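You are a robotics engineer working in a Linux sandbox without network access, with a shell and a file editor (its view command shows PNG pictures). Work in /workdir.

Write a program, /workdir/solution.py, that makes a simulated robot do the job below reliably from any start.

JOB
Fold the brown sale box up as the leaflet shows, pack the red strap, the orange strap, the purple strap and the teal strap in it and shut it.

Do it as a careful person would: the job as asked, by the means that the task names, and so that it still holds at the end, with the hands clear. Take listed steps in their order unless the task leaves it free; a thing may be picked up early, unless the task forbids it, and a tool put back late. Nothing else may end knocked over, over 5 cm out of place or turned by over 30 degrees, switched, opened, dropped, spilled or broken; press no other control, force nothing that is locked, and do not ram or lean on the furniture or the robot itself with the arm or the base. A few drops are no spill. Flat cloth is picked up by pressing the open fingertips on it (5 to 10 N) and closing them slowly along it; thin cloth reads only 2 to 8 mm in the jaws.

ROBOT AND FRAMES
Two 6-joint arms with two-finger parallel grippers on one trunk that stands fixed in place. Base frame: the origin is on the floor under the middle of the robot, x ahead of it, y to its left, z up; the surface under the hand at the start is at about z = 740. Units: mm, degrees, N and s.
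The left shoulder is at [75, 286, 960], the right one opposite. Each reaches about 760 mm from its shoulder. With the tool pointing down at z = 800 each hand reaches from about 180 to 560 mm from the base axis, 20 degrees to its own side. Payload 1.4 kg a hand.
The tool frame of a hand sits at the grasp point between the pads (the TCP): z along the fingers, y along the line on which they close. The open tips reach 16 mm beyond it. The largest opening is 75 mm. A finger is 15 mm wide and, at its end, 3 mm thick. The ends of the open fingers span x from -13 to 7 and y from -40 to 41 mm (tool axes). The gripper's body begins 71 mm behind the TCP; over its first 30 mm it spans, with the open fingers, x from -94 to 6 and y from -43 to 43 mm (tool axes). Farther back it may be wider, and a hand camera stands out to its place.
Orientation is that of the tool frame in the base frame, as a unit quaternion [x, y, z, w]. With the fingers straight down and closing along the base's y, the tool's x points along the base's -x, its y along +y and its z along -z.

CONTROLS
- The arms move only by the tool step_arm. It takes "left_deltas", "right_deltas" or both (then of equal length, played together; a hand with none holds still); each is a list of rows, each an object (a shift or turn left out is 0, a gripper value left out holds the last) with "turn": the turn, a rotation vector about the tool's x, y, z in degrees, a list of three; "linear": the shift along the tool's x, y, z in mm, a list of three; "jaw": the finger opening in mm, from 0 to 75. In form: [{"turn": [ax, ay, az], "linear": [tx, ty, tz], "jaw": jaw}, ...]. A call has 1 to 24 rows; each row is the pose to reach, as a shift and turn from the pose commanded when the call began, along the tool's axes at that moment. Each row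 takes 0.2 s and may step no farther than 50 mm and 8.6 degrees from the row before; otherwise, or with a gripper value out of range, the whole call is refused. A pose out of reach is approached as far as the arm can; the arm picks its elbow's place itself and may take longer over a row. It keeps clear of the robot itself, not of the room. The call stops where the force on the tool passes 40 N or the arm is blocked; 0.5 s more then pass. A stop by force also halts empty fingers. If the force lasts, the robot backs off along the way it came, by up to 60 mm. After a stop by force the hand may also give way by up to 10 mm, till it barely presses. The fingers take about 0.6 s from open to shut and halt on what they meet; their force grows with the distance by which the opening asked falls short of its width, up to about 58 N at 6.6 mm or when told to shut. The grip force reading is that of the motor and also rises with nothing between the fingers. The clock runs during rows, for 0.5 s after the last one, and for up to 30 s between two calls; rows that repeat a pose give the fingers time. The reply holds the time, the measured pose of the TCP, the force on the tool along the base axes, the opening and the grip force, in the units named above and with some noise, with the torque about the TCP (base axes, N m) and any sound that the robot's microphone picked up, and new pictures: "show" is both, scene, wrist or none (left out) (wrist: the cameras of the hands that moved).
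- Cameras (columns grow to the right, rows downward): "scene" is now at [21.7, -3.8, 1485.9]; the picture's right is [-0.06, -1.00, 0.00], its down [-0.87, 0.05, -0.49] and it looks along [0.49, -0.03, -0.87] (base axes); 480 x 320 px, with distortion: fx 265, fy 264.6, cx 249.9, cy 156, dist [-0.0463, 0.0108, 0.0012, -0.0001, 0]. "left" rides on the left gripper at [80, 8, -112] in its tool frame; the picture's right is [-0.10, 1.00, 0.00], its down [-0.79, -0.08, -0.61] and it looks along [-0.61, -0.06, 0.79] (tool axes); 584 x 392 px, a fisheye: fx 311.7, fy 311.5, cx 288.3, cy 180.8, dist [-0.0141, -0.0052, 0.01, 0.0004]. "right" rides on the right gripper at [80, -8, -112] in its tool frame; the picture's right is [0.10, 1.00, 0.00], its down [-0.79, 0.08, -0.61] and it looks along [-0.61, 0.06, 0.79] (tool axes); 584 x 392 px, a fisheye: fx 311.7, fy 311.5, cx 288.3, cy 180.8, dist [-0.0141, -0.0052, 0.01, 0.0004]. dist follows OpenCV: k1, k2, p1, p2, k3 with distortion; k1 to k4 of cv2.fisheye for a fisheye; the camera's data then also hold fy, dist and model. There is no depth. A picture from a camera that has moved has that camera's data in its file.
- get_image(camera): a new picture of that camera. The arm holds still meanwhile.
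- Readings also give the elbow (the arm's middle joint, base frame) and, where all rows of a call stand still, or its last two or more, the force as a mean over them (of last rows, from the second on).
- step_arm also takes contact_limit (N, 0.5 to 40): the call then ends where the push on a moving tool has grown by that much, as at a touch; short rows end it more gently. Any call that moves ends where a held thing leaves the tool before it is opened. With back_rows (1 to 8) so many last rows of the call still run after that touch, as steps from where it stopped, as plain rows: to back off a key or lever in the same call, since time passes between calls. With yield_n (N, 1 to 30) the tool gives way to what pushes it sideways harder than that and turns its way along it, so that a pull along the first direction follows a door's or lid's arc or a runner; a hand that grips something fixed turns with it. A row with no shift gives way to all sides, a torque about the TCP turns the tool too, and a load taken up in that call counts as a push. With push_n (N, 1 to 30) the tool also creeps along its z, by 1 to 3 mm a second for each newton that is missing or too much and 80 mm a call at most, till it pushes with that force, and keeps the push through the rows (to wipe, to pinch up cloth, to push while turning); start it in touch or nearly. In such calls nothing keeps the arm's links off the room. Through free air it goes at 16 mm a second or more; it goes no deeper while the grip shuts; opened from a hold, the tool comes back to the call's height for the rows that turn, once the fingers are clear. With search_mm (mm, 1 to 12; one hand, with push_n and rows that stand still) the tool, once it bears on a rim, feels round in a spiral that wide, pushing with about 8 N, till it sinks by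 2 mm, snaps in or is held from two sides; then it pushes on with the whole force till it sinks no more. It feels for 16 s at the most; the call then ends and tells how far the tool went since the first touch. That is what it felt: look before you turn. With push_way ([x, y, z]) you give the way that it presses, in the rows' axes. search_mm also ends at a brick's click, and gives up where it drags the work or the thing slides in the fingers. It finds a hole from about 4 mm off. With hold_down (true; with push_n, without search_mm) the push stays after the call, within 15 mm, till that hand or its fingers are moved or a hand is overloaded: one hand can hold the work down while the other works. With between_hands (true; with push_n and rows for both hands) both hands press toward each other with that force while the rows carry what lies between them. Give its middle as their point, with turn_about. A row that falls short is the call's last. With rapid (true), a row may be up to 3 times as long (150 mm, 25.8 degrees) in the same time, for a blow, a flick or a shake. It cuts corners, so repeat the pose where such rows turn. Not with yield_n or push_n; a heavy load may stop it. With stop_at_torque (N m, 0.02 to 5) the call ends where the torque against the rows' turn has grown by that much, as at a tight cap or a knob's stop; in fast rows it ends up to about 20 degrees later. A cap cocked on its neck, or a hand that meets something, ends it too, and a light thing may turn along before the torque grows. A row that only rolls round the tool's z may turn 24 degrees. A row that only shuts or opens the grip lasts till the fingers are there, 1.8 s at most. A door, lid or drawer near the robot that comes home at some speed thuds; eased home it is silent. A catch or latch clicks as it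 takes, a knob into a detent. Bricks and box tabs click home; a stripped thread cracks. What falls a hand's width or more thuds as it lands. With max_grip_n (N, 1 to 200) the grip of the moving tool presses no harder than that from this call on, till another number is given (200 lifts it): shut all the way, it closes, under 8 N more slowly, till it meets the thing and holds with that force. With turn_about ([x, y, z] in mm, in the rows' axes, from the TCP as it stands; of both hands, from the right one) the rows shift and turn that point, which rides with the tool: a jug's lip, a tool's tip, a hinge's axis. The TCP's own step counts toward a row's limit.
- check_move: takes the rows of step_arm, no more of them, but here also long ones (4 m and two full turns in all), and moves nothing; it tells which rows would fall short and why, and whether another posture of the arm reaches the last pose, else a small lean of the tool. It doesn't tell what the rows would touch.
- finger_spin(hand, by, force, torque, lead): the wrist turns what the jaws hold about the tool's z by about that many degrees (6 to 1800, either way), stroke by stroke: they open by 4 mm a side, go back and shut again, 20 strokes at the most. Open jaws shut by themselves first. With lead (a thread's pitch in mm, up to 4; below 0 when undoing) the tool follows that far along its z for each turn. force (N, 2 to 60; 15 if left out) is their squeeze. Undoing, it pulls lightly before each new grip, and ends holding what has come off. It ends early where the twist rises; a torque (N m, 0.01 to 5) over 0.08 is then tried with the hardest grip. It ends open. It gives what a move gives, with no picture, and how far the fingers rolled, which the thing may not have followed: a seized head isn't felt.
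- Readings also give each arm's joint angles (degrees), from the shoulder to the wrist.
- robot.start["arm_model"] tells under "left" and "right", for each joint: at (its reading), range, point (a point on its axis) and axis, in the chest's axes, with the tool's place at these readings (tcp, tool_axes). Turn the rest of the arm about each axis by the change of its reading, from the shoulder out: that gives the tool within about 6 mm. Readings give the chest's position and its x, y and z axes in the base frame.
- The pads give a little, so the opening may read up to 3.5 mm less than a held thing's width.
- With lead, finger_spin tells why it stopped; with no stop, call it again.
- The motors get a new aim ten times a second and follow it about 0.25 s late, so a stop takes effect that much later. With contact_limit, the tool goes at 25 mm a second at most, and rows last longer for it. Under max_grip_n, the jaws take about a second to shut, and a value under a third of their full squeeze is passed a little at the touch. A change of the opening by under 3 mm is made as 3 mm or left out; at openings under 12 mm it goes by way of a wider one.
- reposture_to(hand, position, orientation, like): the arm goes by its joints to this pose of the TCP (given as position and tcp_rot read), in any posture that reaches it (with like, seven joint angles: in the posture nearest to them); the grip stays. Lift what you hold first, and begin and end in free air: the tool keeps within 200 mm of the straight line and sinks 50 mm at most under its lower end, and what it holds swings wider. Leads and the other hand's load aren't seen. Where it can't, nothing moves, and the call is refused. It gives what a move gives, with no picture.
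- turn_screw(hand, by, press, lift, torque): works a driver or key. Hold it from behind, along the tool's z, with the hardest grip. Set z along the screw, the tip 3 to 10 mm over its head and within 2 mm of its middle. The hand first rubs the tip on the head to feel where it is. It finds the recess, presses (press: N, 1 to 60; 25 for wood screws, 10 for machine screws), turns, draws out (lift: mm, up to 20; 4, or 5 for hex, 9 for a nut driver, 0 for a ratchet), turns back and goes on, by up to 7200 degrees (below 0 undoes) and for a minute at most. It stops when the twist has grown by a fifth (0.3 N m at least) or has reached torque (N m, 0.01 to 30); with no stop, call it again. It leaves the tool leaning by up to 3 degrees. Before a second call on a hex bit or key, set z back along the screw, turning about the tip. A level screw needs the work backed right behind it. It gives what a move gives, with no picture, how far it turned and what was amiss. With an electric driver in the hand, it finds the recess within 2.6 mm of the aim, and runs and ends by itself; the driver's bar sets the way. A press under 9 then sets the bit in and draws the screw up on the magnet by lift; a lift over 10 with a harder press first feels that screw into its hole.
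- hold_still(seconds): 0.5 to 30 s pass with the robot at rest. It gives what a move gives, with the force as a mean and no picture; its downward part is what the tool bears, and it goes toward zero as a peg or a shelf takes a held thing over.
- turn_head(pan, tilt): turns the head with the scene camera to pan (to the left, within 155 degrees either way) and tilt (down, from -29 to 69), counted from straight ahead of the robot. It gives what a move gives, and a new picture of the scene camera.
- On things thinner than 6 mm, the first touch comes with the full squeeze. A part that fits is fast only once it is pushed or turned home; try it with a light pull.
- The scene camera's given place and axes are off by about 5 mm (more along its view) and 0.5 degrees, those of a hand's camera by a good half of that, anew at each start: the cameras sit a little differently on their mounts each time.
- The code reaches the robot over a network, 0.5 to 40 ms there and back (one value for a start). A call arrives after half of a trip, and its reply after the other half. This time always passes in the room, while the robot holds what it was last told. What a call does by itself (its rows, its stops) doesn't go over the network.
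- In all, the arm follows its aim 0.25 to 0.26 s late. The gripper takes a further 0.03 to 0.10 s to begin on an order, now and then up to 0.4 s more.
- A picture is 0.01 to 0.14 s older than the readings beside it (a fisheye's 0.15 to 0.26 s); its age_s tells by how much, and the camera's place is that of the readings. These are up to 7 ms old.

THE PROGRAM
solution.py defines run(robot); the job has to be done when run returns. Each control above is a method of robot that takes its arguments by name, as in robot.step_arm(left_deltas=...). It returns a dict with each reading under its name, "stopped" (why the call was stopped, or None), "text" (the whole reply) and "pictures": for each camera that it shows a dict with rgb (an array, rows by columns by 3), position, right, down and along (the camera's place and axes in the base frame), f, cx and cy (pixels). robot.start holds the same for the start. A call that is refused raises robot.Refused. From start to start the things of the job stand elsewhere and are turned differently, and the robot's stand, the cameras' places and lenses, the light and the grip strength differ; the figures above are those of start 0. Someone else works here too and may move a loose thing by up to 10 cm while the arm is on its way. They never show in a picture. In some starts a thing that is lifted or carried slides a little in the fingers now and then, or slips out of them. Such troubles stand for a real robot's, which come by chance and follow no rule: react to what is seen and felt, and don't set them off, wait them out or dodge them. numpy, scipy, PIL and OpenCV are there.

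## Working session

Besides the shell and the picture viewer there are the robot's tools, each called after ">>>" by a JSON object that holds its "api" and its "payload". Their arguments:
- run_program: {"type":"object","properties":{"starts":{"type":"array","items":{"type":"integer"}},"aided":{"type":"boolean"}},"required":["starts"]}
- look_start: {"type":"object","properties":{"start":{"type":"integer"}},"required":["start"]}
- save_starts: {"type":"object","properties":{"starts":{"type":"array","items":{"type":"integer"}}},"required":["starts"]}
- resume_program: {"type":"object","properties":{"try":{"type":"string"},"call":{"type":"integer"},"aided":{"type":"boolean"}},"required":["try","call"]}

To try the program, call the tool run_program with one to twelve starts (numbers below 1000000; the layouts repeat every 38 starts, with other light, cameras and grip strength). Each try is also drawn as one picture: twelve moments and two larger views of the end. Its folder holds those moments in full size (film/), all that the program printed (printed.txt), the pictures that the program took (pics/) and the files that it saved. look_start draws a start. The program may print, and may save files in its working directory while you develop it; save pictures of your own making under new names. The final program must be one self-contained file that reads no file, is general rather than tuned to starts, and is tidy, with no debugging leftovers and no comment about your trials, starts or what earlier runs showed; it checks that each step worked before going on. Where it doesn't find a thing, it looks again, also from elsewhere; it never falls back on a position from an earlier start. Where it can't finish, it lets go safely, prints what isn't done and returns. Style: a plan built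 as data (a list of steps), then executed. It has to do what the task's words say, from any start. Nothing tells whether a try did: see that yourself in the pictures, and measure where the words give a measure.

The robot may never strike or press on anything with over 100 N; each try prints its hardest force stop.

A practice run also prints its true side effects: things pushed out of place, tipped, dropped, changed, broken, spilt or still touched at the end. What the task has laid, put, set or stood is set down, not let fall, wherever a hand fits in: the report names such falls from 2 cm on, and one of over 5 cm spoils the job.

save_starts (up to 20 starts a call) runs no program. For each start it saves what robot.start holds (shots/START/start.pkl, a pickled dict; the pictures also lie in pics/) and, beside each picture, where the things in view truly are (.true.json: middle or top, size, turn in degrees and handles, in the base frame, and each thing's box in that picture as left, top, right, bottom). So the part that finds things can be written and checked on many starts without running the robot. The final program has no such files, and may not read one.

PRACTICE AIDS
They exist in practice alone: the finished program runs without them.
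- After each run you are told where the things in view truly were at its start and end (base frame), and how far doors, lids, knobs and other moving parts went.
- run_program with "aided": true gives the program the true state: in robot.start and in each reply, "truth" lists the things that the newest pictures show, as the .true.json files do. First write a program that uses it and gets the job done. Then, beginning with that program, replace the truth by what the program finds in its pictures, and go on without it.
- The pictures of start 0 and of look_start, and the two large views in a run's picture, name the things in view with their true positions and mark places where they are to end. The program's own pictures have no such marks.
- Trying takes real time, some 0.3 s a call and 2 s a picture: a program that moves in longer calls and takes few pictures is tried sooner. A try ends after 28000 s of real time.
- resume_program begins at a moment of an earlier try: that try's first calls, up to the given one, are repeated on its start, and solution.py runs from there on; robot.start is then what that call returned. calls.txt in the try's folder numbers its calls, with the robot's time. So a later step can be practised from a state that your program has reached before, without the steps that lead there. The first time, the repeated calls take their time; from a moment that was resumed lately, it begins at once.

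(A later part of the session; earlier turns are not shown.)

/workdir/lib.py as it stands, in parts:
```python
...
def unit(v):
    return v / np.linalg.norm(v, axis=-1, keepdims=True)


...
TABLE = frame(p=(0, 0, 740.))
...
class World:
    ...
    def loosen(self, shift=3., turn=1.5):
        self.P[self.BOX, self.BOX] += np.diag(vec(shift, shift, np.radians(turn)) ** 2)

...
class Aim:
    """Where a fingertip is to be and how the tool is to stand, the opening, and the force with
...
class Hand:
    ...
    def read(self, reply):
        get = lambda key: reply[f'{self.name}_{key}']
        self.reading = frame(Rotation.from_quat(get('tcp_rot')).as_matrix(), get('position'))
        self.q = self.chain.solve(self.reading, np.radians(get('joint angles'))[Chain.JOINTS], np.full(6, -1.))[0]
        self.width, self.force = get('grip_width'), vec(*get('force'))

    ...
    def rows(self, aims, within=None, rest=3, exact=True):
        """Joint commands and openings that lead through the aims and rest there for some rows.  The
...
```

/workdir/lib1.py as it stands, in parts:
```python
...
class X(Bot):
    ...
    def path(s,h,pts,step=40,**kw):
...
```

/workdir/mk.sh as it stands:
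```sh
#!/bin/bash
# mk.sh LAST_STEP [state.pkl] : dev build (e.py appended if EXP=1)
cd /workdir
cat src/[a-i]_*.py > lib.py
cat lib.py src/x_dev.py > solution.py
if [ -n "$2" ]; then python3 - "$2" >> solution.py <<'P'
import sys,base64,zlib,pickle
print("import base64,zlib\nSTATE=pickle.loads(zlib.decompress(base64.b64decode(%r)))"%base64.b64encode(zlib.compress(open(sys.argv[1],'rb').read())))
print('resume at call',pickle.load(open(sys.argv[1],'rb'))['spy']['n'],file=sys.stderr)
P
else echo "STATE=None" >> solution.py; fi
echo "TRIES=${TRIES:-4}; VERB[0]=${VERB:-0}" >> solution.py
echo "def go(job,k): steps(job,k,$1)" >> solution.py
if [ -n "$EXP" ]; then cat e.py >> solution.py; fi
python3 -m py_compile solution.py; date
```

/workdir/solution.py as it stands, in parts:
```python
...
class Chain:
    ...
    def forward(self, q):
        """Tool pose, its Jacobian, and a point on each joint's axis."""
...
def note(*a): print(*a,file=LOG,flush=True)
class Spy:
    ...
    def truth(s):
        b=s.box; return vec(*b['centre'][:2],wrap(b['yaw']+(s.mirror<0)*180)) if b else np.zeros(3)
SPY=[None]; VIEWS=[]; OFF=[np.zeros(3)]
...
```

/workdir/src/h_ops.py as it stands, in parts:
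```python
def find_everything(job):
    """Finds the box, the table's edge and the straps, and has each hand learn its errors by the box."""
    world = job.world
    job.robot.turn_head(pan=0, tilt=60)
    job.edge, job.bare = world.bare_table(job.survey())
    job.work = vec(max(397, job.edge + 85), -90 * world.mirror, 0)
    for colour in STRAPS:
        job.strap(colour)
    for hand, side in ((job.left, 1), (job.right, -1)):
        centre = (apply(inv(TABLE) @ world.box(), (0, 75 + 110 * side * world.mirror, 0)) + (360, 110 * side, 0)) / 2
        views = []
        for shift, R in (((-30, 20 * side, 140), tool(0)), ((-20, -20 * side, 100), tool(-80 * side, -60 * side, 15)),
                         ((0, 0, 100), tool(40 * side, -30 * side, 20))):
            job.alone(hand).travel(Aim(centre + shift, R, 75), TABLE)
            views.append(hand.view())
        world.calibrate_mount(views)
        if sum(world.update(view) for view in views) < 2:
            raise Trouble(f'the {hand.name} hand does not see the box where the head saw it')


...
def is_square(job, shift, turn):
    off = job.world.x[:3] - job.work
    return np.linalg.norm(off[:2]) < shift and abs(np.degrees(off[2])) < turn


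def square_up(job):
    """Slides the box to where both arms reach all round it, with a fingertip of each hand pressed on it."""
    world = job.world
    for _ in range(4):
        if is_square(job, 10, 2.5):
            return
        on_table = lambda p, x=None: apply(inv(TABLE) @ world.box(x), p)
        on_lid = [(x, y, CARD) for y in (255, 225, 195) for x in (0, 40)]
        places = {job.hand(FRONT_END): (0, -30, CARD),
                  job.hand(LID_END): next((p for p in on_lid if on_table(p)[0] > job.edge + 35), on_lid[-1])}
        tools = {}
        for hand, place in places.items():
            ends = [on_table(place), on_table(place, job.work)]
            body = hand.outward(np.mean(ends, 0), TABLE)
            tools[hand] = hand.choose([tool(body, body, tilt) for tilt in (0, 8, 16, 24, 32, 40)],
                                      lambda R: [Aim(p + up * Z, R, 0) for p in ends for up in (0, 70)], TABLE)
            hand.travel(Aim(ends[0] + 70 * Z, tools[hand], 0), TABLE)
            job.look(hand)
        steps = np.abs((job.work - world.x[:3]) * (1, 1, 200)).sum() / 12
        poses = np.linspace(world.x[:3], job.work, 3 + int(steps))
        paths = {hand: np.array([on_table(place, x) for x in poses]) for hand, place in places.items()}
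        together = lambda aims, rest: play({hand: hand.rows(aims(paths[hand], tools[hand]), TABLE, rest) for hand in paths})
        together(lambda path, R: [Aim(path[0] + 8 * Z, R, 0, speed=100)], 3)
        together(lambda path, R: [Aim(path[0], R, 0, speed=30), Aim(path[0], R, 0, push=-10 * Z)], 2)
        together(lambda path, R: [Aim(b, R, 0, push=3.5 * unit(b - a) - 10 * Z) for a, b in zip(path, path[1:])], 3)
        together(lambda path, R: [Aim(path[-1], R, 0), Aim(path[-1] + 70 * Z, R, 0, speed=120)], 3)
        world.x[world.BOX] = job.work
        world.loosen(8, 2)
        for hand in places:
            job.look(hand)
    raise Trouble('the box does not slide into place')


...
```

```bash
cd /workdir; for r in $(ls -d runs/* | tail -3); do echo "## $r"; cat $r/log.txt; done
```

```text
## runs/085_start17
== 0 find the box and the straps | call 0 t0 
  v0 s 0.99 box [523.  143.1  15.8] err [22.   9.1 -0.2]   
  strap red s [436.5 425.1] ([417.0, 419.0, 750.0], 0)
  strap orange s None ([476.0, 519.0, 750.0], 0)
  strap orange l [477.4 507.8] ([476.0, 519.0, 750.0], 0)
  strap purple s [ 407.3 -108.6] ([387.0, -116.0, 750.0], 0)
  strap teal s [ 534.  -282.6] ([512.0, -293.0, 750.0], 0)
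  v1 l 0.92 box [512.1 146.5  16. ] err [11.1 12.5  0. ]   
  v2 l 0.99 box [508.6 144.2  16.4] err [ 7.6 10.2  0.4]   
  v3 l 0.95 box [506.8 145.5  16.5] err [ 5.8 11.5  0.5]   
  v4 r 1.00 box [500.9 137.5  15.4] err [-0.1  3.5 -0.6]   
  v5 r 1.00 box [499.7 136.2  15.2] err [-1.3  2.2 -0.8]   
  v6 r 0.99 box [499.2 135.5  15. ] err [-1.8  1.5 -1. ]   
== 1 move the straps out of the way | call 26 t46 edge 325.0 work [410.  90.   0.]
  strap purple r [ 378.9 -113.4] ([387.0, -116.0, 750.0], 0)
  strap purple r [ 380.5 -112.1] ([387.0, -116.0, 750.0], 0)
  strap purple r [ 405.  -308.4] ([414.0, -306.0, 750.0], 0)
== 2 slide the blank within reach | call 41 t70 
  v7 l 0.95 box [498.7 136.5  15. ] err [-2.3  2.5 -1. ]   
  v8 r 0.94 box [503.5 133.1  14.7] err [ 2.5 -0.9 -1.3]   
  v9 l 0.95 box [415.9  98.6   4.1] err [-3.1  4.6 -0.9]   
  v10 r 0.98 box [415.9  97.    4.1] err [-3.1  3.  -0.9]   
  v11 l 0.94 box [416.4  99.3   4.3] err [-2.6  5.3 -0.7]   
  v12 r 0.97 box [413.2  96.6   4.2] err [-5.8  2.6 -0.8]   
  v13 l 0.94 box [413.   93.4   2.2] err [-3.   3.4 -0.8]   
  v14 r 0.97 box [411.5  92.3   2.2] err [-4.5  2.3 -0.8]   
== 3 | call 61 t100
## runs/085_start23
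== 0 find the box and the straps | call 0 t0 
  v0 s 0.99 box [459.  109.3 -36.8] err [  5.  -13.7   0.2]   
  strap red s [356.7 359.4] ([352.0, 371.0, 750.0], 0)
  strap orange s None ([461.0, 497.0, 750.0], 0)
  strap orange l [476.2 490.4] ([461.0, 497.0, 750.0], 0)
  strap purple s [ 524.6 -189.4] ([516.0, -174.0, 750.0], 0)
  strap teal s [ 629.7 -300.1] ([620.0, -283.0, 750.0], 0)
  v1 l 0.94 box [447.3 120.2 -36.2] err [-6.7 -2.8  0.8]   
  v2 l 0.94 box [446.  122.1 -36.2] err [-8.  -0.9  0.8]   
  v3 l 0.97 box [443.5 122.7 -36. ] err [-10.5  -0.3   1. ]   
  v4 r 0.93 box [446.6 126.9 -35.5] err [-7.4  3.9  1.5]   
  v5 r 0.95 box [445.  126.2 -35.8] err [-9.   3.2  1.2]   
  v6 r 0.95 box [444.9 126.3 -35.9] err [-9.1  3.3  1.1]   
== 1 move the straps out of the way | call 26 t46 edge 307.0 work [397. -90.   0.]
  strap red l [339.6 379.1] ([352.0, 371.0, 750.0], 0)
  strap red l [340.  378.5] ([352.0, 371.0, 750.0], 0)
  strap red l [366.9 399.7] ([380.0, 393.0, 750.0], 0)
  strap purple r [ 514.6 -163.7] ([516.0, -174.0, 750.0], 0)
  strap purple r [ 517.  -165.2] ([516.0, -174.0, 750.0], 0)
  strap purple r [ 539.3 -292.7] ([537.0, -299.0, 750.0], 0)
  strap teal r [ 624.9 -275.4] ([620.0, -283.0, 750.0], 0)
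  strap teal r [ 626.9 -272.3] ([620.0, -283.0, 750.0], 0)
  strap teal r [ 537.  -383.4] ([533.0, -389.0, 750.0], 0)
== 2 slide the blank within reach | call 74 t124 
  v7 r 1.00 box [447.9 131.5 -35.6] err [-6.1  8.5  1.4]   
  v8 l 0.94 box [454.7 129.3 -36.3] err [0.7 6.3 0.7]   
  v9 r 0.99 box [389.1 -58.3  -9.5] err [0.1 1.7 0.5]   
  v10 l 0.98 box [385.5 -55.5  -9.4] err [-3.5  4.5  0.6]   
  v11 r 0.96 box [385.5 -56.7  -9.2] err [-3.5  3.3  0.8]   
  v12 l 0.94 box [385.1 -53.3  -9.1] err [-3.9  6.7  0.9]   
  v13 r 0.96 box [393.6 -82.9  -3.4] err [-2.4  3.1  0.6]   
  v14 l 0.98 box [392.2 -80.9  -3.2] err [-3.8  5.1  0.8]   
  v15 r 0.95 box [392.4 -81.3  -3.1] err [-3.6  4.7  0.9]   
  v16 l 0.98 box [393.  -79.2  -3. ] err [-3.   6.8  1. ]   
  v17 r 0.94 box [395.7 -89.1  -2.1] err [-2.3  2.9  0.9]   
  v18 l 0.96 box [394.2 -87.3  -2. ] err [-3.8  4.7  1. ]   
== 3 | call 105 t172
## runs/085_start26
== 0 find the box and the straps | call 0 t0 
  v0 s 0.98 box [475.9  19.6  46.5] err [ 6.9  9.6 -0.5]   
  strap red s [511.1 387.8] ([501.0, 377.0, 750.0], 0)
  strap orange s [646.9 196.8] ([638.0, 187.0, 750.0], 0)
  strap purple s [ 401.1 -287.5] ([398.0, -298.0, 750.0], 0)
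  strap teal s [ 466.8 -361.3] ([463.0, -372.0, 750.0], 0)
  v1 l 0.92 box [473.3  13.8  46.5] err [ 4.3  3.8 -0.5]   
  v2 l 0.96 box [469.4  11.7  46.8] err [ 0.4  1.7 -0.2]   
  v3 l 0.98 box [468.4  11.4  46.9] err [-0.6  1.4 -0.1]   
  v4 r 0.96 box [468.1  13.5  47. ] err [-0.9  3.5 -0. ]   
  v5 r 0.94 box [465.3  11.2  46.6] err [-3.7  1.2 -0.4]   
  v6 r 0.94 box [464.5  10.7  46.4] err [-4.5  0.7 -0.6]   
== 1 move the straps out of the way | call 23 t39 edge 307.0 work [397. -90.   0.]
  strap orange l [642.3 183.9] ([638.0, 187.0, 750.0], 0)
  strap orange l [542.8 272.5] ([540.0, 270.0, 750.0], 0)
  strap purple r [ 390.8 -299.7] ([398.0, -298.0, 750.0], 0)
Trouble in "move the straps out of the way": the purple strap is not in the fingers
  v7 s 0.98 box [464.7  10.9  46.4] err [-4.3  0.9 -0.6]   
  strap purple s [ 375.9 -259.1] ([383.0, -261.0, 750.0], 0)
  strap purple r [ 376.4 -260.3] ([383.0, -261.0, 750.0], 0)
  strap purple r [ 544.1 -310.4] ([548.0, -306.0, 750.0], 0)
  strap teal r [ 456.6 -376.7] ([463.0, -372.0, 750.0], 0)
  strap teal r [ 491.2 -386.9] ([498.0, -383.0, 750.0], 0)
== 2 slide the blank within reach | call 76 t134 
  v8 r 0.91 box [465.3  10.5  46.7] err [-3.7  0.5 -0.3]   
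  v9 l 0.97 box [464.2   9.8  46.2] err [-4.8 -0.2 -0.8]   
  v10 r 0.91 box [433.7 -75.1  17.5] err [-6.3 -2.1 -0.5]   
  v11 l 0.98 box [435.9 -73.2  17.6] err [-4.1 -0.2 -0.4]   
  v12 r 0.94 box [433.8 -78.   17.2] err [-6.2 -5.  -0.8]   
  v13 l 0.96 box [435.6 -73.9  17.8] err [-4.4 -0.9 -0.2]   
  v14 r 0.93 box [416.3 -92.    8.6] err [-7.7 -5.  -0.4]   
  v15 l 0.95 box [418.6 -87.9   9.1] err [-5.4 -0.9  0.1]   
  v16 r 0.95 box [416.1 -91.5   8.4] err [-7.9 -4.5 -0.6]   
  v17 l 0.96 box [417.  -90.6   8.8] err [-7.  -3.6 -0.2]   
  v18 r 0.94 box [410.2 -90.4   6.3] err [-7.8 -3.4 -0.7]   
  v19 l 0.91 box [412.8 -88.3   6.7] err [-5.2 -1.3 -0.3]   
  v20 r 0.95 box [410.8 -91.6   6. ] err [-7.2 -4.6 -1. ]   
  v21 l 0.93 box [411.5 -91.3   6.4] err [-6.5 -4.3 -0.6]   
  v22 r 0.95 box [407.4 -90.    5. ] err [-7.6 -4.  -1. ]   
  v23 l 0.90 box [409.  -89.1   5.2] err [-6.  -3.1 -0.8]   
Trouble in "slide the blank within reach": the box does not slide into place
  v24 s 1.00 box [409.8 -89.7   4.9] err [-5.2 -3.7 -1.1]   
  v25 r 0.95 box [408.4 -90.2   4.8] err [-6.6 -4.2 -1.2]   
  v26 l 0.95 box [408.7 -91.    5. ] err [-6.3 -5.  -1. ]   
  v27 r 0.95 box [406.5 -90.4   4.3] err [-7.5 -4.4 -0.7]   
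  v28 l 0.90 box [408.6 -88.7   4.7] err [-5.4 -2.7 -0.3]   
  v29 r 0.95 box [406.9 -92.    4. ] err [-7.1 -6.  -1. ]   
  v30 l 0.92 box [407.3 -91.2   4.3] err [-6.7 -5.2 -0.7]   
  v31 r 0.94 box [405.5 -90.4   3.8] err [-7.5 -4.4 -1.2]   
  v32 l 0.89 box [407.  -89.4   4.1] err [-6.  -3.4 -0.9]   
  v33 r 0.95 box [405.6 -91.3   3.5] err [-7.4 -5.3 -1.5]   
  v34 l 0.93 box [405.9 -91.2   3.9] err [-7.1 -5.2 -1.1]   
  v35 r 0.95 box [404.3 -90.1   3.4] err [-7.7 -4.1 -0.6]   
  v36 l 0.86 box [406.1 -89.6   3.7] err [-5.9 -3.6 -0.3]   
  v37 r 0.95 box [404.9 -91.2   3.1] err [-7.1 -5.2 -0.9]   
  v38 l 0.88 box [405.4 -91.    3.5] err [-6.6 -5.  -0.5]   
  v39 r 0.95 box [403.7 -90.4   2.8] err [-8.3 -4.4 -1.2]   
  v40 l 0.88 box [405.6 -89.2   3.3] err [-6.4 -3.2 -0.7]   
Trouble in "slide the blank within reach": the box does not slide into place
FAILED 2 slide the blank within reach
```

```bash
cd /workdir && ls -l --time-style=full-iso runs/085_start*/log.txt runs/085_start*/s00.pkl runs/085_start*/pics/* | awk '{print $7,$9}' | sed 's/\.[0-9]* / /' | sort | awk 'NR%12==1'; cat > e.py <<'P'
_play=play
def play(rows,**o):
    _play(rows,**o)
    if len(rows)==2:
        note('   two',SPY[0].truth(),*['%s d%s F%s'%(h.name[0],(h.chain.forward(h.q)[0]-h.chain.forward(h.goal)[0])[:3,3],h.force.round(0)) for h in rows])
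P
EXP=1 TRIES=1 ./mk.sh 2 runs/085_start26/s02.pkl; sed -i 's/for _ in range(4):\n        if is_square/XX/' solution.py
```

```text
00:00:00 runs/085_start17/pics/000_left.json
00:00:00 runs/085_start17/pics/009_scene.json
00:00:00 runs/085_start17/pics/023_left.json
00:00:00 runs/085_start17/pics/051_right.json
00:00:00 runs/085_start17/pics/068_right.json
00:00:00 runs/085_start23/pics/001_scene.json
00:00:00 runs/085_start23/pics/015_scene.json
00:00:00 runs/085_start23/pics/032_right.json
00:00:00 runs/085_start23/pics/072_right.json
00:00:00 runs/085_start23/pics/105_right.json
00:00:00 runs/085_start23/pics/120_right.json
00:00:00 runs/085_start26/pics/000_scene.json
00:00:00 runs/085_start26/pics/011_scene.json
00:00:00 runs/085_start26/pics/028_right.json
00:00:00 runs/085_start26/pics/065_right.json
00:00:00 runs/085_start26/pics/106_right.json
00:00:00 runs/085_start26/pics/121_right.json
00:00:00 runs/085_start26/pics/140_right.json
00:00:00 runs/085_start26/pics/158_left.json
00:00:00 runs/085_start26/pics/173_left.json
00:00:00 runs/085_start26/pics/190_left.json
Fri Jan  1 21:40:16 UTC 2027resume at call 76
```

>>> {"api": "resume_program", "payload": {"try": "085_start26", "call": 76, "aided": true}}

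```text
start 26: the program ran to its end; ended at 194 s after 41 calls; force stops 0; side effects: none; picture: runs/086_start26/film.png
truly, at the start (base frame, mm): brown sale box middle [469.0, 10.0, 741.0], turned 47.0 degrees; red strap middle [501.0, 377.0, 750.0], turned 158.0 degrees; brown sale box inside top [468.0, 12.0, 743.0], turned 47.0 degrees; orange strap middle [638.0, 187.0, 750.0], turned 154.0 degrees; purple strap middle [398.0, -298.0, 750.0], turned -69.0 degrees; teal strap middle [463.0, -372.0, 750.0], turned -2.0 degrees; brown sale box lid middle [311.0, 159.0, 741.0], turned to -0.0 degrees (shut 90.0, open 0.0); brown sale box left lid wing middle [243.0, 92.0, 741.0], turned to 0.0 degrees (shut 90.0, open 0.0); brown sale box back wall middle [388.0, 87.0, 741.0], turned to -0.0 degrees (shut 90.0, open 0.0); brown sale box left back ear middle [316.0, 9.0, 741.0], turned to 0.0 degrees (shut 90.0, open 0.0); brown sale box right lid wing middle [374.0, 232.0, 741.0], turned to 0.0 degrees (shut 90.0, open 0.0); brown sale box lid flap middle [237.0, 229.0, 741.0], turned to -0.0 degrees (shut 90.0, open 0.0); brown sale box right back ear middle [461.0, 164.0, 741.0], turned to 0.0 degrees (shut 90.0, open 0.0); brown sale box left side middle [396.0, -67.0, 741.0], turned to 0.0 degrees (shut 90.0, open 0.0); brown sale box left front ear middle [478.0, -144.0, 741.0], turned to -0.0 degrees (shut 90.0, open 0.0); brown sale box right side middle [542.0, 88.0, 741.0], turned to -0.0 degrees (shut 90.0, open 0.0)
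truly, at the end (base frame, mm): brown sale box middle [415.0, -86.0, 742.0], turned 6.0 degrees; red strap middle [501.0, 377.0, 750.0], turned 158.0 degrees; brown sale box inside top [415.0, -85.0, 743.0], turned 6.0 degrees; orange strap middle [540.0, 270.0, 750.0], turned 160.0 degrees; purple strap middle [548.0, -306.0, 750.0], turned -94.0 degrees; teal strap middle [498.0, -383.0, 750.0], turned -5.0 degrees; brown sale box lid middle [394.0, 130.0, 741.0], turned to 0.0 degrees (shut 90.0, open 0.0); brown sale box lid flap middle [384.0, 231.0, 742.0], turned to 0.0 degrees (shut 90.0, open 0.0); brown sale box front wall middle [425.0, -197.0, 742.0], turned to 0.0 degrees (shut 90.0, open 0.0); brown sale box right lid wing middle [489.0, 142.0, 742.0], turned to 0.1 degrees (shut 90.0, open 0.0); brown sale box left side middle [309.0, -97.0, 742.0], turned to 0.0 degrees (shut 90.0, open 0.0); brown sale box wall top middle [428.0, -225.0, 742.0], turned to -0.0 degrees (shut 90.0, open 0.0); brown sale box left lid wing middle [298.0, 124.0, 742.0], turned to 0.1 degrees (shut 90.0, open 0.0); brown sale box right side middle [520.0, -76.0, 742.0], turned to 0.0 degrees (shut 90.0, open 0.0); brown sale box left front ear middle [320.0, -209.0, 742.0], turned to 0.0 degrees (shut 90.0, open 0.0); brown sale box inner wall middle [431.0, -252.0, 742.0], turned to -0.0 degrees (shut 90.0, open 0.0)
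truly, parts that move: brown sale box lid turns from 90 (shut) to 0 (open) degrees: -0 at the start, -0 to -0 on the way, 0 at the end; brown sale box left lid wing turns from 90 (shut) to 0 (open) degrees: 0 at the start, 0 to 0.1 on the way, 0.1 at the end; brown sale box back wall turns from 90 (shut) to 0 (open) degrees: -0 at the start, -0 to -0 on the way, -0 at the end; brown sale box left back ear turns from 90 (shut) to 0 (open) degrees: 0 at the start, 0 to 0 on the way, 0 at the end; brown sale box right lid wing turns from 90 (shut) to 0 (open) degrees: 0 at the start, 0 to 0.1 on the way, 0.1 at the end; brown sale box lid flap turns from 90 (shut) to 0 (open) degrees: -0 at the start, -0 to -0 on the way, 0 at the end; brown sale box right back ear turns from 90 (shut) to 0 (open) degrees: 0 at the start, 0 to 0 on the way, 0 at the end; brown sale box left side turns from 90 (shut) to 0 (open) degrees: 0 at the start, 0 to 0 on the way, 0 at the end
Trouble in "slide the blank within reach": the box does not slide into place
FAILED 2 slide the blank within reach
```

```bash
cd /workdir && cat $(ls -d runs/* | tail -1)/log.txt
```

```text
== 2 slide the blank within reach | call 76 t134 
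  v0 r 0.92 box [465.5  10.8  46.7] err [-3.5  0.8 -0.3]   
  v1 l 0.97 box [464.6  10.4  46.3] err [-4.4  0.4 -0.7]   
   two [469.  10.  47.] r d[ 0.  -0.9  0. ] F[ 0. -1.  1.] l d[-2.9 -0.3 -2. ] F[-0.  0.  2.]
   two [469.  10.  47.] r d[-2.7 -1.6 -3.6] F[-2. -1. 10.] l d[-2.6 -0.3  0.2] F[ 2. -1. 13.]
   two [440. -72.  19.] r d[-5.4 -2.  -2.9] F[4. 4. 6.] l d[-17.4   7.1   1.5] F[-6.  5. 12.]
   two [440. -72.  19.] r d[-2.6  1.1  0. ] F[ 1.  0. -3.] l d[ 3.7  1.  -1.9] F[-0. -0. -2.]
  v2 r 0.91 box [433.8 -74.1  18. ] err [-6.2 -2.1 -1. ]   
  v3 l 0.97 box [436.  -72.3  18.2] err [-4.  -0.3 -0.8]   
  v4 r 0.94 box [433.8 -77.2  17.7] err [-6.2 -5.2 -1.3]   
  v5 l 0.94 box [435.8 -72.8  18.3] err [-4.2 -0.8 -0.7]   
   two [440. -72.  19.] r d[-1.6 -0.  -0.4] F[0. 0. 1.] l d[-2.8  1.1 -2.1] F[ 0. -1.  2.]
   two [440. -72.  19.] r d[-1.3  0.7 -2.5] F[-0.  0. 12.] l d[-2.7  1.2 -0.8] F[-2. -1. 14.]
   two [422. -87.   9.] r d[ 2.9  2.5 -0.9] F[6. 2. 8.] l d[-14.8  -1.4  -0.4] F[-7.  1. 10.]
   two [422. -87.   9.] r d[-1.1 -4.  -1.5] F[-1. -0. -2.] l d[ 0.9 -6.1 -0.6] F[-0. -1. -1.]
  v6 r 0.93 box [414.6 -91.4   8.7] err [-7.4 -4.4 -0.3]   
  v7 l 0.95 box [417.7 -87.2   9.2] err [-4.3 -0.2  0.2]   
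  v8 r 0.95 box [415.  -91.1   8.4] err [-7.  -4.1 -0.6]   
  v9 l 0.95 box [415.3 -90.5   8.9] err [-6.7 -3.5 -0.1]   
   two [422. -87.   9.] r d[-0.1 -2.  -0.3] F[-0.  1.  2.] l d[-3.2 -1.5 -1.6] F[0. 1. 2.]
   two [422. -87.   9.] r d[-0.2 -0.9 -2.1] F[-2. -2. 12.] l d[-3.1 -0.6 -1.4] F[-1.  1. 14.]
   two [417. -87.   7.] r d[ 4.2  2.5 -1. ] F[6. 1. 8.] l d[-12.7  -0.9  -1.4] F[-6. -0. 11.]
   two [417. -87.   6.] r d[ 1.3 -2.3 -1. ] F[ 1. -0. -2.] l d[-0.3 -5.7 -0.8] F[-0.  0. -2.]
  v10 r 0.95 box [409.2 -90.7   5.8] err [-7.8 -3.7 -0.2]   
  v11 l 0.89 box [411.5 -88.4   6.2] err [-5.5 -1.4  0.2]   
  v12 r 0.95 box [409.6 -91.8   5.5] err [-7.4 -4.8 -0.5]   
  v13 l 0.91 box [410.  -91.4   5.9] err [-7.  -4.4 -0.1]   
   two [417. -87.   6.] r d[-0.2  1.  -0.5] F[-0.  1.  1.] l d[-2.5 -1.3 -1.7] F[1. 0. 1.]
   two [417. -87.   6.] r d[-0.6  0.8 -1.2] F[ 1.  2. 13.] l d[-2.4 -0.6 -1.7] F[ 0.  0. 12.]
   two [415. -86.   6.] r d[ 6.8  3.4 -0.2] F[ 8. -0.  9.] l d[-10.1  -0.3  -1.4] F[-6. -1. 10.]
   two [415. -86.   6.] r d[ 1.2 -2.7  0.6] F[-1.  0. -1.] l d[-1.4 -6.2 -1.4] F[ 0.  0. -2.]
  v14 r 0.94 box [406.9 -90.    4.8] err [-8.1 -4.  -1.2]   
  v15 l 0.89 box [407.9 -89.8   5. ] err [-7.1 -3.8 -1. ]   
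Trouble in "slide the blank within reach": the box does not slide into place
FAILED 2 slide the blank within reach
```

```bash
cd /workdir && python3 - <<'P'
s=open('src/h_ops.py').read()
a=s.index("        together = lambda aims"); b=s.index("        world.x[world.BOX] = job.work")
s=s[:a]+'''        pull = {hand: 5 * unit(path[-1] - path[-2]) for hand, path in paths.items()}
        tip = lambda hand, k, up=0, **options: Aim(paths[hand][k] + up * Z, tools[hand], 0, **options)
        together = lambda aims, rest: play({hand: hand.rows(aims(hand), TABLE, rest) for hand in paths})
        together(lambda hand: [tip(hand, 0, 8, speed=100)], 3)
        together(lambda hand: [tip(hand, 0, speed=30), tip(hand, 0, push=-10 * Z)], 2)
        together(lambda hand: [tip(hand, k + 1, push=5 * unit(way) - 10 * Z)
                               for k, way in enumerate(np.diff(paths[hand], axis=0))], 2)
        for _ in range(3):
            for hand in paths:
                pull[hand] += np.clip(.2 * (paths[hand][-1] - hand.tip(tip(hand, -1), TABLE)), -2, 2) * (1, 1, 0)
            together(lambda hand: [tip(hand, -1, push=pull[hand] - 10 * Z)], 2)
        together(lambda hand: [tip(hand, -1), tip(hand, -1, 70, speed=120)], 3)
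'''+s[b:]
s=s.replace("if is_square(job, 10, 2.5):","if is_square(job, 12, 3):")
s=s.replace("""    world = job.world
    for _ in range(4):
        if is_square""","""    world = job.world
    for _ in range(5):
        if is_square""")
open('src/h_ops.py','w').write(s)
P
EXP=1 TRIES=1 ./mk.sh 2 runs/085_start26/s02.pkl
```

```text
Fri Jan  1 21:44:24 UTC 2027resume at call 76
```

>>> {"api": "resume_program", "payload": {"try": "085_start26", "call": 76, "aided": true}}

```text
start 26: the program ran to its end; ended at 191 s after 40 calls; force stops 0; side effects: none; picture: runs/087_start26/film.png
truly, at the start (base frame, mm): brown sale box middle [469.0, 10.0, 741.0], turned 47.0 degrees; red strap middle [501.0, 377.0, 750.0], turned 158.0 degrees; brown sale box inside top [468.0, 12.0, 743.0], turned 47.0 degrees; orange strap middle [638.0, 187.0, 750.0], turned 154.0 degrees; purple strap middle [398.0, -298.0, 750.0], turned -69.0 degrees; teal strap middle [463.0, -372.0, 750.0], turned -2.0 degrees; brown sale box lid middle [311.0, 159.0, 741.0], turned to -0.0 degrees (shut 90.0, open 0.0); brown sale box left lid wing middle [243.0, 92.0, 741.0], turned to 0.0 degrees (shut 90.0, open 0.0); brown sale box back wall middle [388.0, 87.0, 741.0], turned to -0.0 degrees (shut 90.0, open 0.0); brown sale box left back ear middle [316.0, 9.0, 741.0], turned to 0.0 degrees (shut 90.0, open 0.0); brown sale box right lid wing middle [374.0, 232.0, 741.0], turned to 0.0 degrees (shut 90.0, open 0.0); brown sale box lid flap middle [237.0, 229.0, 741.0], turned to -0.0 degrees (shut 90.0, open 0.0); brown sale box right back ear middle [461.0, 164.0, 741.0], turned to 0.0 degrees (shut 90.0, open 0.0); brown sale box left side middle [396.0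, -67.0, 741.0], turned to 0.0 degrees (shut 90.0, open 0.0); brown sale box left front ear middle [478.0, -144.0, 741.0], turned to -0.0 degrees (shut 90.0, open 0.0); brown sale box right side middle [542.0, 88.0, 741.0], turned to -0.0 degrees (shut 90.0, open 0.0)
truly, at the end (base frame, mm): brown sale box middle [407.0, -87.0, 742.0], turned 2.0 degrees; red strap middle [501.0, 377.0, 750.0], turned 158.0 degrees; brown sale box inside top [407.0, -86.0, 743.0], turned 2.0 degrees; orange strap middle [540.0, 270.0, 750.0], turned 160.0 degrees; purple strap middle [548.0, -306.0, 750.0], turned -94.0 degrees; teal strap middle [498.0, -383.0, 750.0], turned -5.0 degrees; brown sale box lid middle [400.0, 130.0, 741.0], turned to 0.0 degrees (shut 90.0, open 0.0); brown sale box lid flap middle [397.0, 231.0, 742.0], turned to 0.0 degrees (shut 90.0, open 0.0); brown sale box front wall middle [410.0, -199.0, 742.0], turned to 0.0 degrees (shut 90.0, open 0.0); brown sale box right lid wing middle [496.0, 136.0, 742.0], turned to 0.1 degrees (shut 90.0, open 0.0); brown sale box wall top middle [411.0, -227.0, 742.0], turned to -0.0 degrees (shut 90.0, open 0.0); brown sale box left lid wing middle [304.0, 130.0, 742.0], turned to 0.1 degrees (shut 90.0, open 0.0); brown sale box left side middle [301.0, -91.0, 742.0], turned to 0.0 degrees (shut 90.0, open 0.0); brown sale box right side middle [513.0, -84.0, 742.0], turned to 0.0 degrees (shut 90.0, open 0.0); brown sale box left front ear middle [304.0, -203.0, 742.0], turned to 0.0 degrees (shut 90.0, open 0.0); brown sale box inner wall middle [412.0, -254.0, 742.0], turned to -0.0 degrees (shut 90.0, open 0.0)
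truly, parts that move: brown sale box lid turns from 90 (shut) to 0 (open) degrees: -0 at the start, -0 to -0 on the way, 0 at the end; brown sale box left lid wing turns from 90 (shut) to 0 (open) degrees: 0 at the start, 0 to 0.1 on the way, 0.1 at the end; brown sale box back wall turns from 90 (shut) to 0 (open) degrees: -0 at the start, -0 to -0 on the way, -0 at the end; brown sale box left back ear turns from 90 (shut) to 0 (open) degrees: 0 at the start, 0 to 0 on the way, 0 at the end; brown sale box right lid wing turns from 90 (shut) to 0 (open) degrees: 0 at the start, 0 to 0.1 on the way, 0.1 at the end; brown sale box lid flap turns from 90 (shut) to 0 (open) degrees: -0 at the start, -0 to -0 on the way, 0 at the end; brown sale box right back ear turns from 90 (shut) to 0 (open) degrees: 0 at the start, 0 to 0 on the way, 0 at the end; brown sale box left side turns from 90 (shut) to 0 (open) degrees: 0 at the start, 0 to 0 on the way, 0 at the end
```

```bash
cd /workdir && cat $(ls -d runs/* | tail -1)/log.txt
```

```text
== 2 slide the blank within reach | call 76 t134 
  v0 r 0.92 box [465.5  10.4  46.7] err [-3.5  0.4 -0.3]   
  v1 l 0.96 box [464.3  10.5  46.3] err [-4.7  0.5 -0.7]   
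   two [469.  10.  47.] r d[ 0.4 -0.5  0.6] F[-0.  1.  2.] l d[-3.   0.1 -2.7] F[-2. -0.  2.]
   two [469.  10.  47.] r d[-3.1 -1.7 -3.8] F[-2. -1. 11.] l d[-3.3  0.7  0.2] F[ 1. -0. 14.]
   two [429. -84.  12.] r d[-11.3  -7.7  -3.6] F[3. 4. 9.] l d[-4.7 -3.6  1.5] F[-6.  6. 12.]
   two [430. -85.  12.] r d[-9.6 -6.5 -2.7] F[-1. -0.  6.] l d[-1.  -3.   1.7] F[-6.  3. 10.]
   two [430. -85.  12.] r d[-8.6 -5.8 -2.4] F[-2. -1.  6.] l d[-0.5 -2.1  1.7] F[-4.  1. 11.]
   two [430. -85.  12.] r d[-7.9 -5.4 -2. ] F[-5. -3.  6.] l d[-0.1 -1.4  1.6] F[-2.  0. 12.]
   two [430. -85.  12.] r d[-2.1 -0.   0.2] F[ 0. -0. -1.] l d[ 0.6 -0.  -1.3] F[ 1.  0. -1.]
  v2 r 0.96 box [422.4 -85.5  11.2] err [-7.6 -0.5 -0.8]   
  v3 l 0.97 box [425.6 -83.2  11.5] err [-4.4  1.8 -0.5]   
  v4 r 0.94 box [422.9 -89.4  11. ] err [-7.1 -4.4 -1. ]   
  v5 l 0.96 box [424.9 -85.9  11.6] err [-5.1 -0.9 -0.4]   
   two [430. -85.  12.] r d[-0.8 -0.7 -1. ] F[-0. -0.  1.] l d[-1.9 -0.1 -0.9] F[-0. -0.  1.]
   two [430. -85.  12.] r d[-1.6  0.6 -1.9] F[ 6.  2. 12.] l d[-1.6  0.2 -1.2] F[-0. -1. 13.]
   two [412. -90.   4.] r d[-4.2  1.  -0.7] F[7. 1. 9.] l d[ 1.5 -0.8 -0.8] F[-7.  1.  9.]
   two [411. -90.   4.] r d[-3.5 -0.2 -0.7] F[4. 2. 6.] l d[ 1.5 -0.7 -0.9] F[-7.  1. 11.]
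   two [411. -90.   4.] r d[-2.9 -0.2 -0.4] F[4. 2. 6.] l d[ 1.4 -0.6 -1. ] F[-6.  1. 11.]
   two [411. -90.   4.] r d[-2.8 -0.6 -0.6] F[-1. -1.  6.] l d[ 1.4 -0.6 -0.9] F[-2. -1. 12.]
   two [411. -90.   4.] r d[ 0.3 -2.  -1.6] F[ 1. -0. -1.] l d[ 0.1 -2.5  0.4] F[ 0. -0. -1.]
  v6 r 0.95 box [404.1 -93.7   3.6] err [-6.9 -3.7 -0.4]   
  v7 l 0.87 box [405.5 -92.3   3.9] err [-5.5 -2.3 -0.1]   
  v8 r 0.95 box [404.  -94.7   3.3] err [-7.  -4.7 -0.7]   
  v9 l 0.92 box [405.  -93.9   3.7] err [-6.  -3.9 -0.3]   
   two [411. -90.   4.] r d[-1.2 -0.2 -0.8] F[-0.  0.  2.] l d[-1.9 -0.1  0.3] F[-1. -0.  2.]
   two [411. -90.   4.] r d[-1.1  0.3 -1.8] F[ 1.  2. 13.] l d[-2.3  0.7 -1.6] F[ 1. -0. 12.]
   two [407. -87.   2.] r d[-2.6  2.8 -0.6] F[ 7. -1.  8.] l d[ 1.1  2.6 -1.3] F[-7. -1. 13.]
   two [407. -87.   2.] r d[-2.2  2.2 -0.6] F[6. 1. 7.] l d[ 1.   2.1 -1.3] F[-7.  1. 11.]
   two [407. -87.   2.] r d[-2.1  1.9 -0.6] F[4. 0. 8.] l d[ 1.   1.7 -1.5] F[-6.  1. 12.]
   two [407. -87.   2.] r d[-2.   1.6 -0.6] F[3. 2. 7.] l d[ 0.9  1.6 -1.4] F[-6.  0. 11.]
   two [407. -87.   2.] r d[-0.4 -1.9 -1.5] F[ 0.  1. -1.] l d[ 1.1 -1.7 -1. ] F[-0. -0. -2.]
  v10 r 0.95 box [400.  -91.7   1.2] err [-7.  -4.7 -0.8]   
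  v11 l 0.89 box [400.8 -90.3   1.6] err [-6.2 -3.3 -0.4]   
== 3 | call 116 t191
```

```bash
cd /workdir && python3 - <<'P'
s=open('src/h_ops.py').read()
a=s.index("        for _ in range(3):\n            for hand in paths:"); b=s.index("        together(lambda hand: [tip(hand, -1), tip(hand, -1, 70")
s=s[:a]+s[b:]
s=s.replace("        pull = {hand: 5 * unit(path[-1] - path[-2]) for hand, path in paths.items()}\n","")
s=s.replace("""        poses = np.linspace(world.x[:3], job.work, 3 + int(steps))
""","""        slip = np.clip(.3 * (job.work - world.x[:3]), (-10, -10, -.08), (10, 10, .08))
        poses = np.linspace(world.x[:3], job.work + slip, 3 + int(steps))
""")
s=s.replace("world.loosen(8, 2)\n        for hand in places","world.loosen(12, 4)\n        for hand in places")
open('src/h_ops.py','w').write(s)
P
TRIES=2 ./mk.sh 12 runs/084_start1/s04.pkl
```

```text
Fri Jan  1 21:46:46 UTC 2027resume at call 122
```

>>> {"api": "resume_program", "payload": {"try": "084_start1", "call": 122, "aided": true}}

```text
start 1: the program ran to its end; ended at 399 s after 95 calls; force stops 1, the hardest at 40 N; side effects: sale box is still touched; sale box lid is still touched; picture: runs/088_start1/film.png
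truly, at the start (base frame, mm): brown sale box middle [390.0, -96.0, 741.0], turned 1.0 degrees; red strap middle [642.0, 340.0, 750.0], turned 92.0 degrees; brown sale box inside top [390.0, -94.0, 743.0], turned 1.0 degrees; orange strap middle [520.0, 357.0, 750.0], turned -107.0 degrees; purple strap middle [430.0, -369.0, 750.0], turned 40.0 degrees; teal strap middle [517.0, -411.0, 750.0], turned 61.0 degrees; brown sale box left lid wing middle [289.0, 122.0, 741.0], turned to 0.0 degrees (shut 90.0, open 0.0); brown sale box lid middle [385.0, 121.0, 741.0], turned to 0.0 degrees (shut 90.0, open 0.0); brown sale box left back ear middle [282.0, 12.0, 741.0], turned to 0.0 degrees (shut 90.0, open 0.0); brown sale box back wall middle [387.0, 15.0, 741.0], turned to -0.0 degrees (shut 90.0, open 0.0); brown sale box left front ear middle [287.0, -211.0, 741.0], turned to -0.0 degrees (shut 90.0, open 0.0); brown sale box front wall middle [393.0, -207.0, 741.0], turned to -0.0 degrees (shut 90.0, open 0.0); brown sale box wall top middle [394.0, -235.0, 741.0], turned to -0.0 degrees (shut 90.0, open 0.0); brown sale box inner wall middle [395.0, -263.0, 741.0], turned to 0.0 degrees (shut 90.0, open 0.0); brown sale box lid flap middle [382.0, 222.0, 741.0], turned to 0.0 degrees (shut 90.0, open 0.0); brown sale box left side middle [284.0, -99.0, 741.0], turned to -0.0 degrees (shut 90.0, open 0.0)
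truly, at the end (base frame, mm): brown sale box middle [395.0, -100.0, 741.0], turned 2.0 degrees; red strap middle [529.0, 274.0, 750.0], turned 84.0 degrees; brown sale box inside top [395.0, -98.0, 743.0], turned 2.0 degrees; teal strap middle [517.0, -411.0, 750.0], turned 61.0 degrees; brown sale box left side middle [309.0, -103.0, 766.0], turned to 79.4 degrees (shut 90.0, open 0.0); brown sale box back wall middle [392.0, 11.0, 741.0], turned to -0.0 degrees (shut 90.0, open 0.0); brown sale box lid middle [389.0, 117.0, 741.0], turned to 0.0 degrees (shut 90.0, open 0.0); brown sale box left front ear middle [312.0, -215.0, 765.0], turned to -2.1 degrees (shut 90.0, open 0.0); brown sale box left back ear middle [305.0, 8.0, 765.0], turned to -2.0 degrees (shut 90.0, open 0.0); brown sale box right back ear middle [478.0, 13.0, 766.0], turned to -4.3 degrees (shut 90.0, open 0.0); brown sale box front wall middle [399.0, -211.0, 742.0], turned to 0.2 degrees (shut 90.0, open 0.0); brown sale box left lid wing middle [293.0, 118.0, 742.0], turned to 0.1 degrees (shut 90.0, open 0.0); brown sale box right lid wing middle [485.0, 123.0, 742.0], turned to 0.1 degrees (shut 90.0, open 0.0); brown sale box wall top middle [400.0, -239.0, 742.0], turned to 0.0 degrees (shut 90.0, open 0.0); brown sale box inner wall middle [400.0, -267.0, 742.0], turned to 0.0 degrees (shut 90.0, open 0.0); brown sale box right side middle [480.0, -97.0, 766.0], turned to 83.5 degrees (shut 90.0, open 0.0)
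truly, parts that move: brown sale box left lid wing turns from 90 (shut) to 0 (open) degrees: 0 at the start, 0 to 0.1 on the way, 0.1 at the end; brown sale box lid turns from 90 (shut) to 0 (open) degrees: 0 at the start, 0 to 0 on the way, 0 at the end; brown sale box left back ear turns from 90 (shut) to 0 (open) degrees: 0 at the start, -7.1 to 0 on the way, -2 at the end; brown sale box back wall turns from 90 (shut) to 0 (open) degrees: -0 at the start, -0 to -0 on the way, -0 at the end; brown sale box left front ear turns from 90 (shut) to 0 (open) degrees: -0 at the start, -7.1 to -0 on the way, -2.1 at the end; brown sale box front wall turns from 90 (shut) to 0 (open) degrees: -0 at the start, -0.1 to 0.2 on the way, 0.2 at the end; brown sale box wall top turns from 90 (shut) to 0 (open) degrees: -0 at the start, -0 to -0 on the way, 0 at the end; brown sale box inner wall turns from 90 (shut) to 0 (open) degrees: 0 at the start, 0 to 0 on the way, 0 at the end
Trouble in "fold the near side up": stopped in row 4 (right hand): the force on the tool passed its limit at 40 N (the readings are from after the stop); the commanded pose is now the measured one
Trouble in "fold the near side up": the right hand does not reach that far
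FAILED 4 fold the near side up
```

```bash
cd /workdir && cat $(ls -d runs/* | tail -1)/log.txt
```

```text
== 4 fold the near side up | call 122 t233 
  v0 r 0.93/0.93 box [397.7 -96.6   0.9] err [ 9.7  0.4 -0.1] FE+ ?(-4) | off: BE+ -11(-4)
    129 r d[-5.9 -2.8 -1.7] F[-0.  0. 25.] w75 g1 
    130 r d[-3.1 -2.7 -1.2] F[-1.  2. 24.] w69 g13 
    131 r d[-0.3  1.  -0.3] F[-2. -0. 22.] w59 g6 S- 53
    132 r d[0.3 0.4 2.4] F[ 0. -2. -1.] w75 g0 S- 23
  v1 r 1.00/0.99 box [397.9 -93.8   0.8] err [ 9.9  3.2 -0.2] FE+ ?(-4) S- 19(23) | off: BE+ -11(-4)
    141 r d[-3.2 -1.7 -1.3] F[-2. -0. 27.] w75 g0 
    142 r d[-1.8 -0.5 -0.7] F[-4. -0. 26.] w69 g14 
    143 r d[-3.9  1.1 -0.3] F[-6. -2. 26.] w53 g0 S- 73
    144 r d[-0.6  1.  -0.5] F[-1. -1. -2.] w75 g0 S- 36
  v2 r 1.00/0.99 box [398.8 -91.9   0.8] err [10.8  5.1 -0.2] FE+ ?(-4) S- 33(36) | off: BE+ -10(-4)
    152 r d[-3.1 -0.5 -0.8] F[-1.  1. 27.] w75 g0 
    153 r d[-1.3  0.9 -0.5] F[-3. -2. 23.] w62 g4 S- 46
    154 r d[-0.5  1.9 -0.1] F[-3. -1. 24.] w39 g0 S- 104
    155 r d[ 1.7  1.2 -0.3] F[ 0. -0. -2.] w75 g0 S- 52
  v3 r 1.00/0.97 box [398.9 -89.5   0.7] err [10.9  7.5 -0.3] FE+ ?(-4) S- 51(52) | off: BE+ -10(-4)
    163 r d[-4.5 -1.4 -1.3] F[-1.  0. 27.] w75 g0 
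    164 r d[-2.5  0.2 -0.5] F[-1.  0. 24.] w62 g1 S- 61
    165 r d[-1.6  0.8 -0.4] F[-4. -0. 24.] w26 g2 S- 135
    166 r d[-5.7  0.1 -0.1] F[-3. -1. 23.] w21 g5 BE- -7 FE- -7 S- 138
    167 r d[ 0.3  1.1 -0.9] F[-0. -1. -2.] w74 g0 BE- -0 FE- -0 S- 75
  v4 r 1.00/0.94 box [399.  -88.1   0.6] err [11.   8.9 -0.4] FE+ ?(-4) S- 74(75) | off: BE+ -10(-4)
   !! stop 177 stopped in row 4 (right hand): the force on the tool passed its limit at 40
Trouble in "fold the near side up": stopped in row 4 (right hand): the force on the tool passed its limit at 40 N (the readings are from after the stop); the commanded pose is now the measured one
  v5 s 0.99/0.99 box [399.2 -98.    0.9] err [11.2 -0.  -0.1] FE+ -5(-4) S- 77(75) | off: BE+ -10(-4)
  v6 l 0.93 box [395.8 -99.3   0.8] err [ 7.8 -1.3 -0.2]   
    190 l d[-0.9  4.7 -0.8] F[-4.  1. 20.] w75 g0 
  v7 r 0.96 box [ 397.1 -101.8    1. ] err [ 9.1 -3.8 -0. ]   
    201 r d[-4.8 -1.  -3.7] F[-1. -1. 26.] w74 g0 
   !! stop 202 stopped in row 16 (right hand): the held thing left the tool; the commanded
    205 r d[-10.   -0.3  -1.8] F[ 0. -1. 18.] w26 g0 box+7-2+1° S- 131
    206 r d[-8.9 -0.8 -3.9] F[-3.  1. 10.] w27 g3 box+7-2+1° BE- -5 FE- -5 S- 138
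    207 r d[-0.   0.9 -0.3] F[ 3.  3. -0.] w75 g0 box+7-2+1° BE- -2 FE- -2 S- 79
  v8 r 1.00/0.97 box [ 404.4 -101.6    1.6] err [ 9.4 -1.6 -0.4] S- 81(79) FE- ?(-2) BE- ?(-2)  
    217 r d[-6.8 -1.6 -3.6] F[-1. -0. 24.] w75 g0 
Trouble in "fold the near side up": the right hand does not reach that far
FAILED 4 fold the near side up
```

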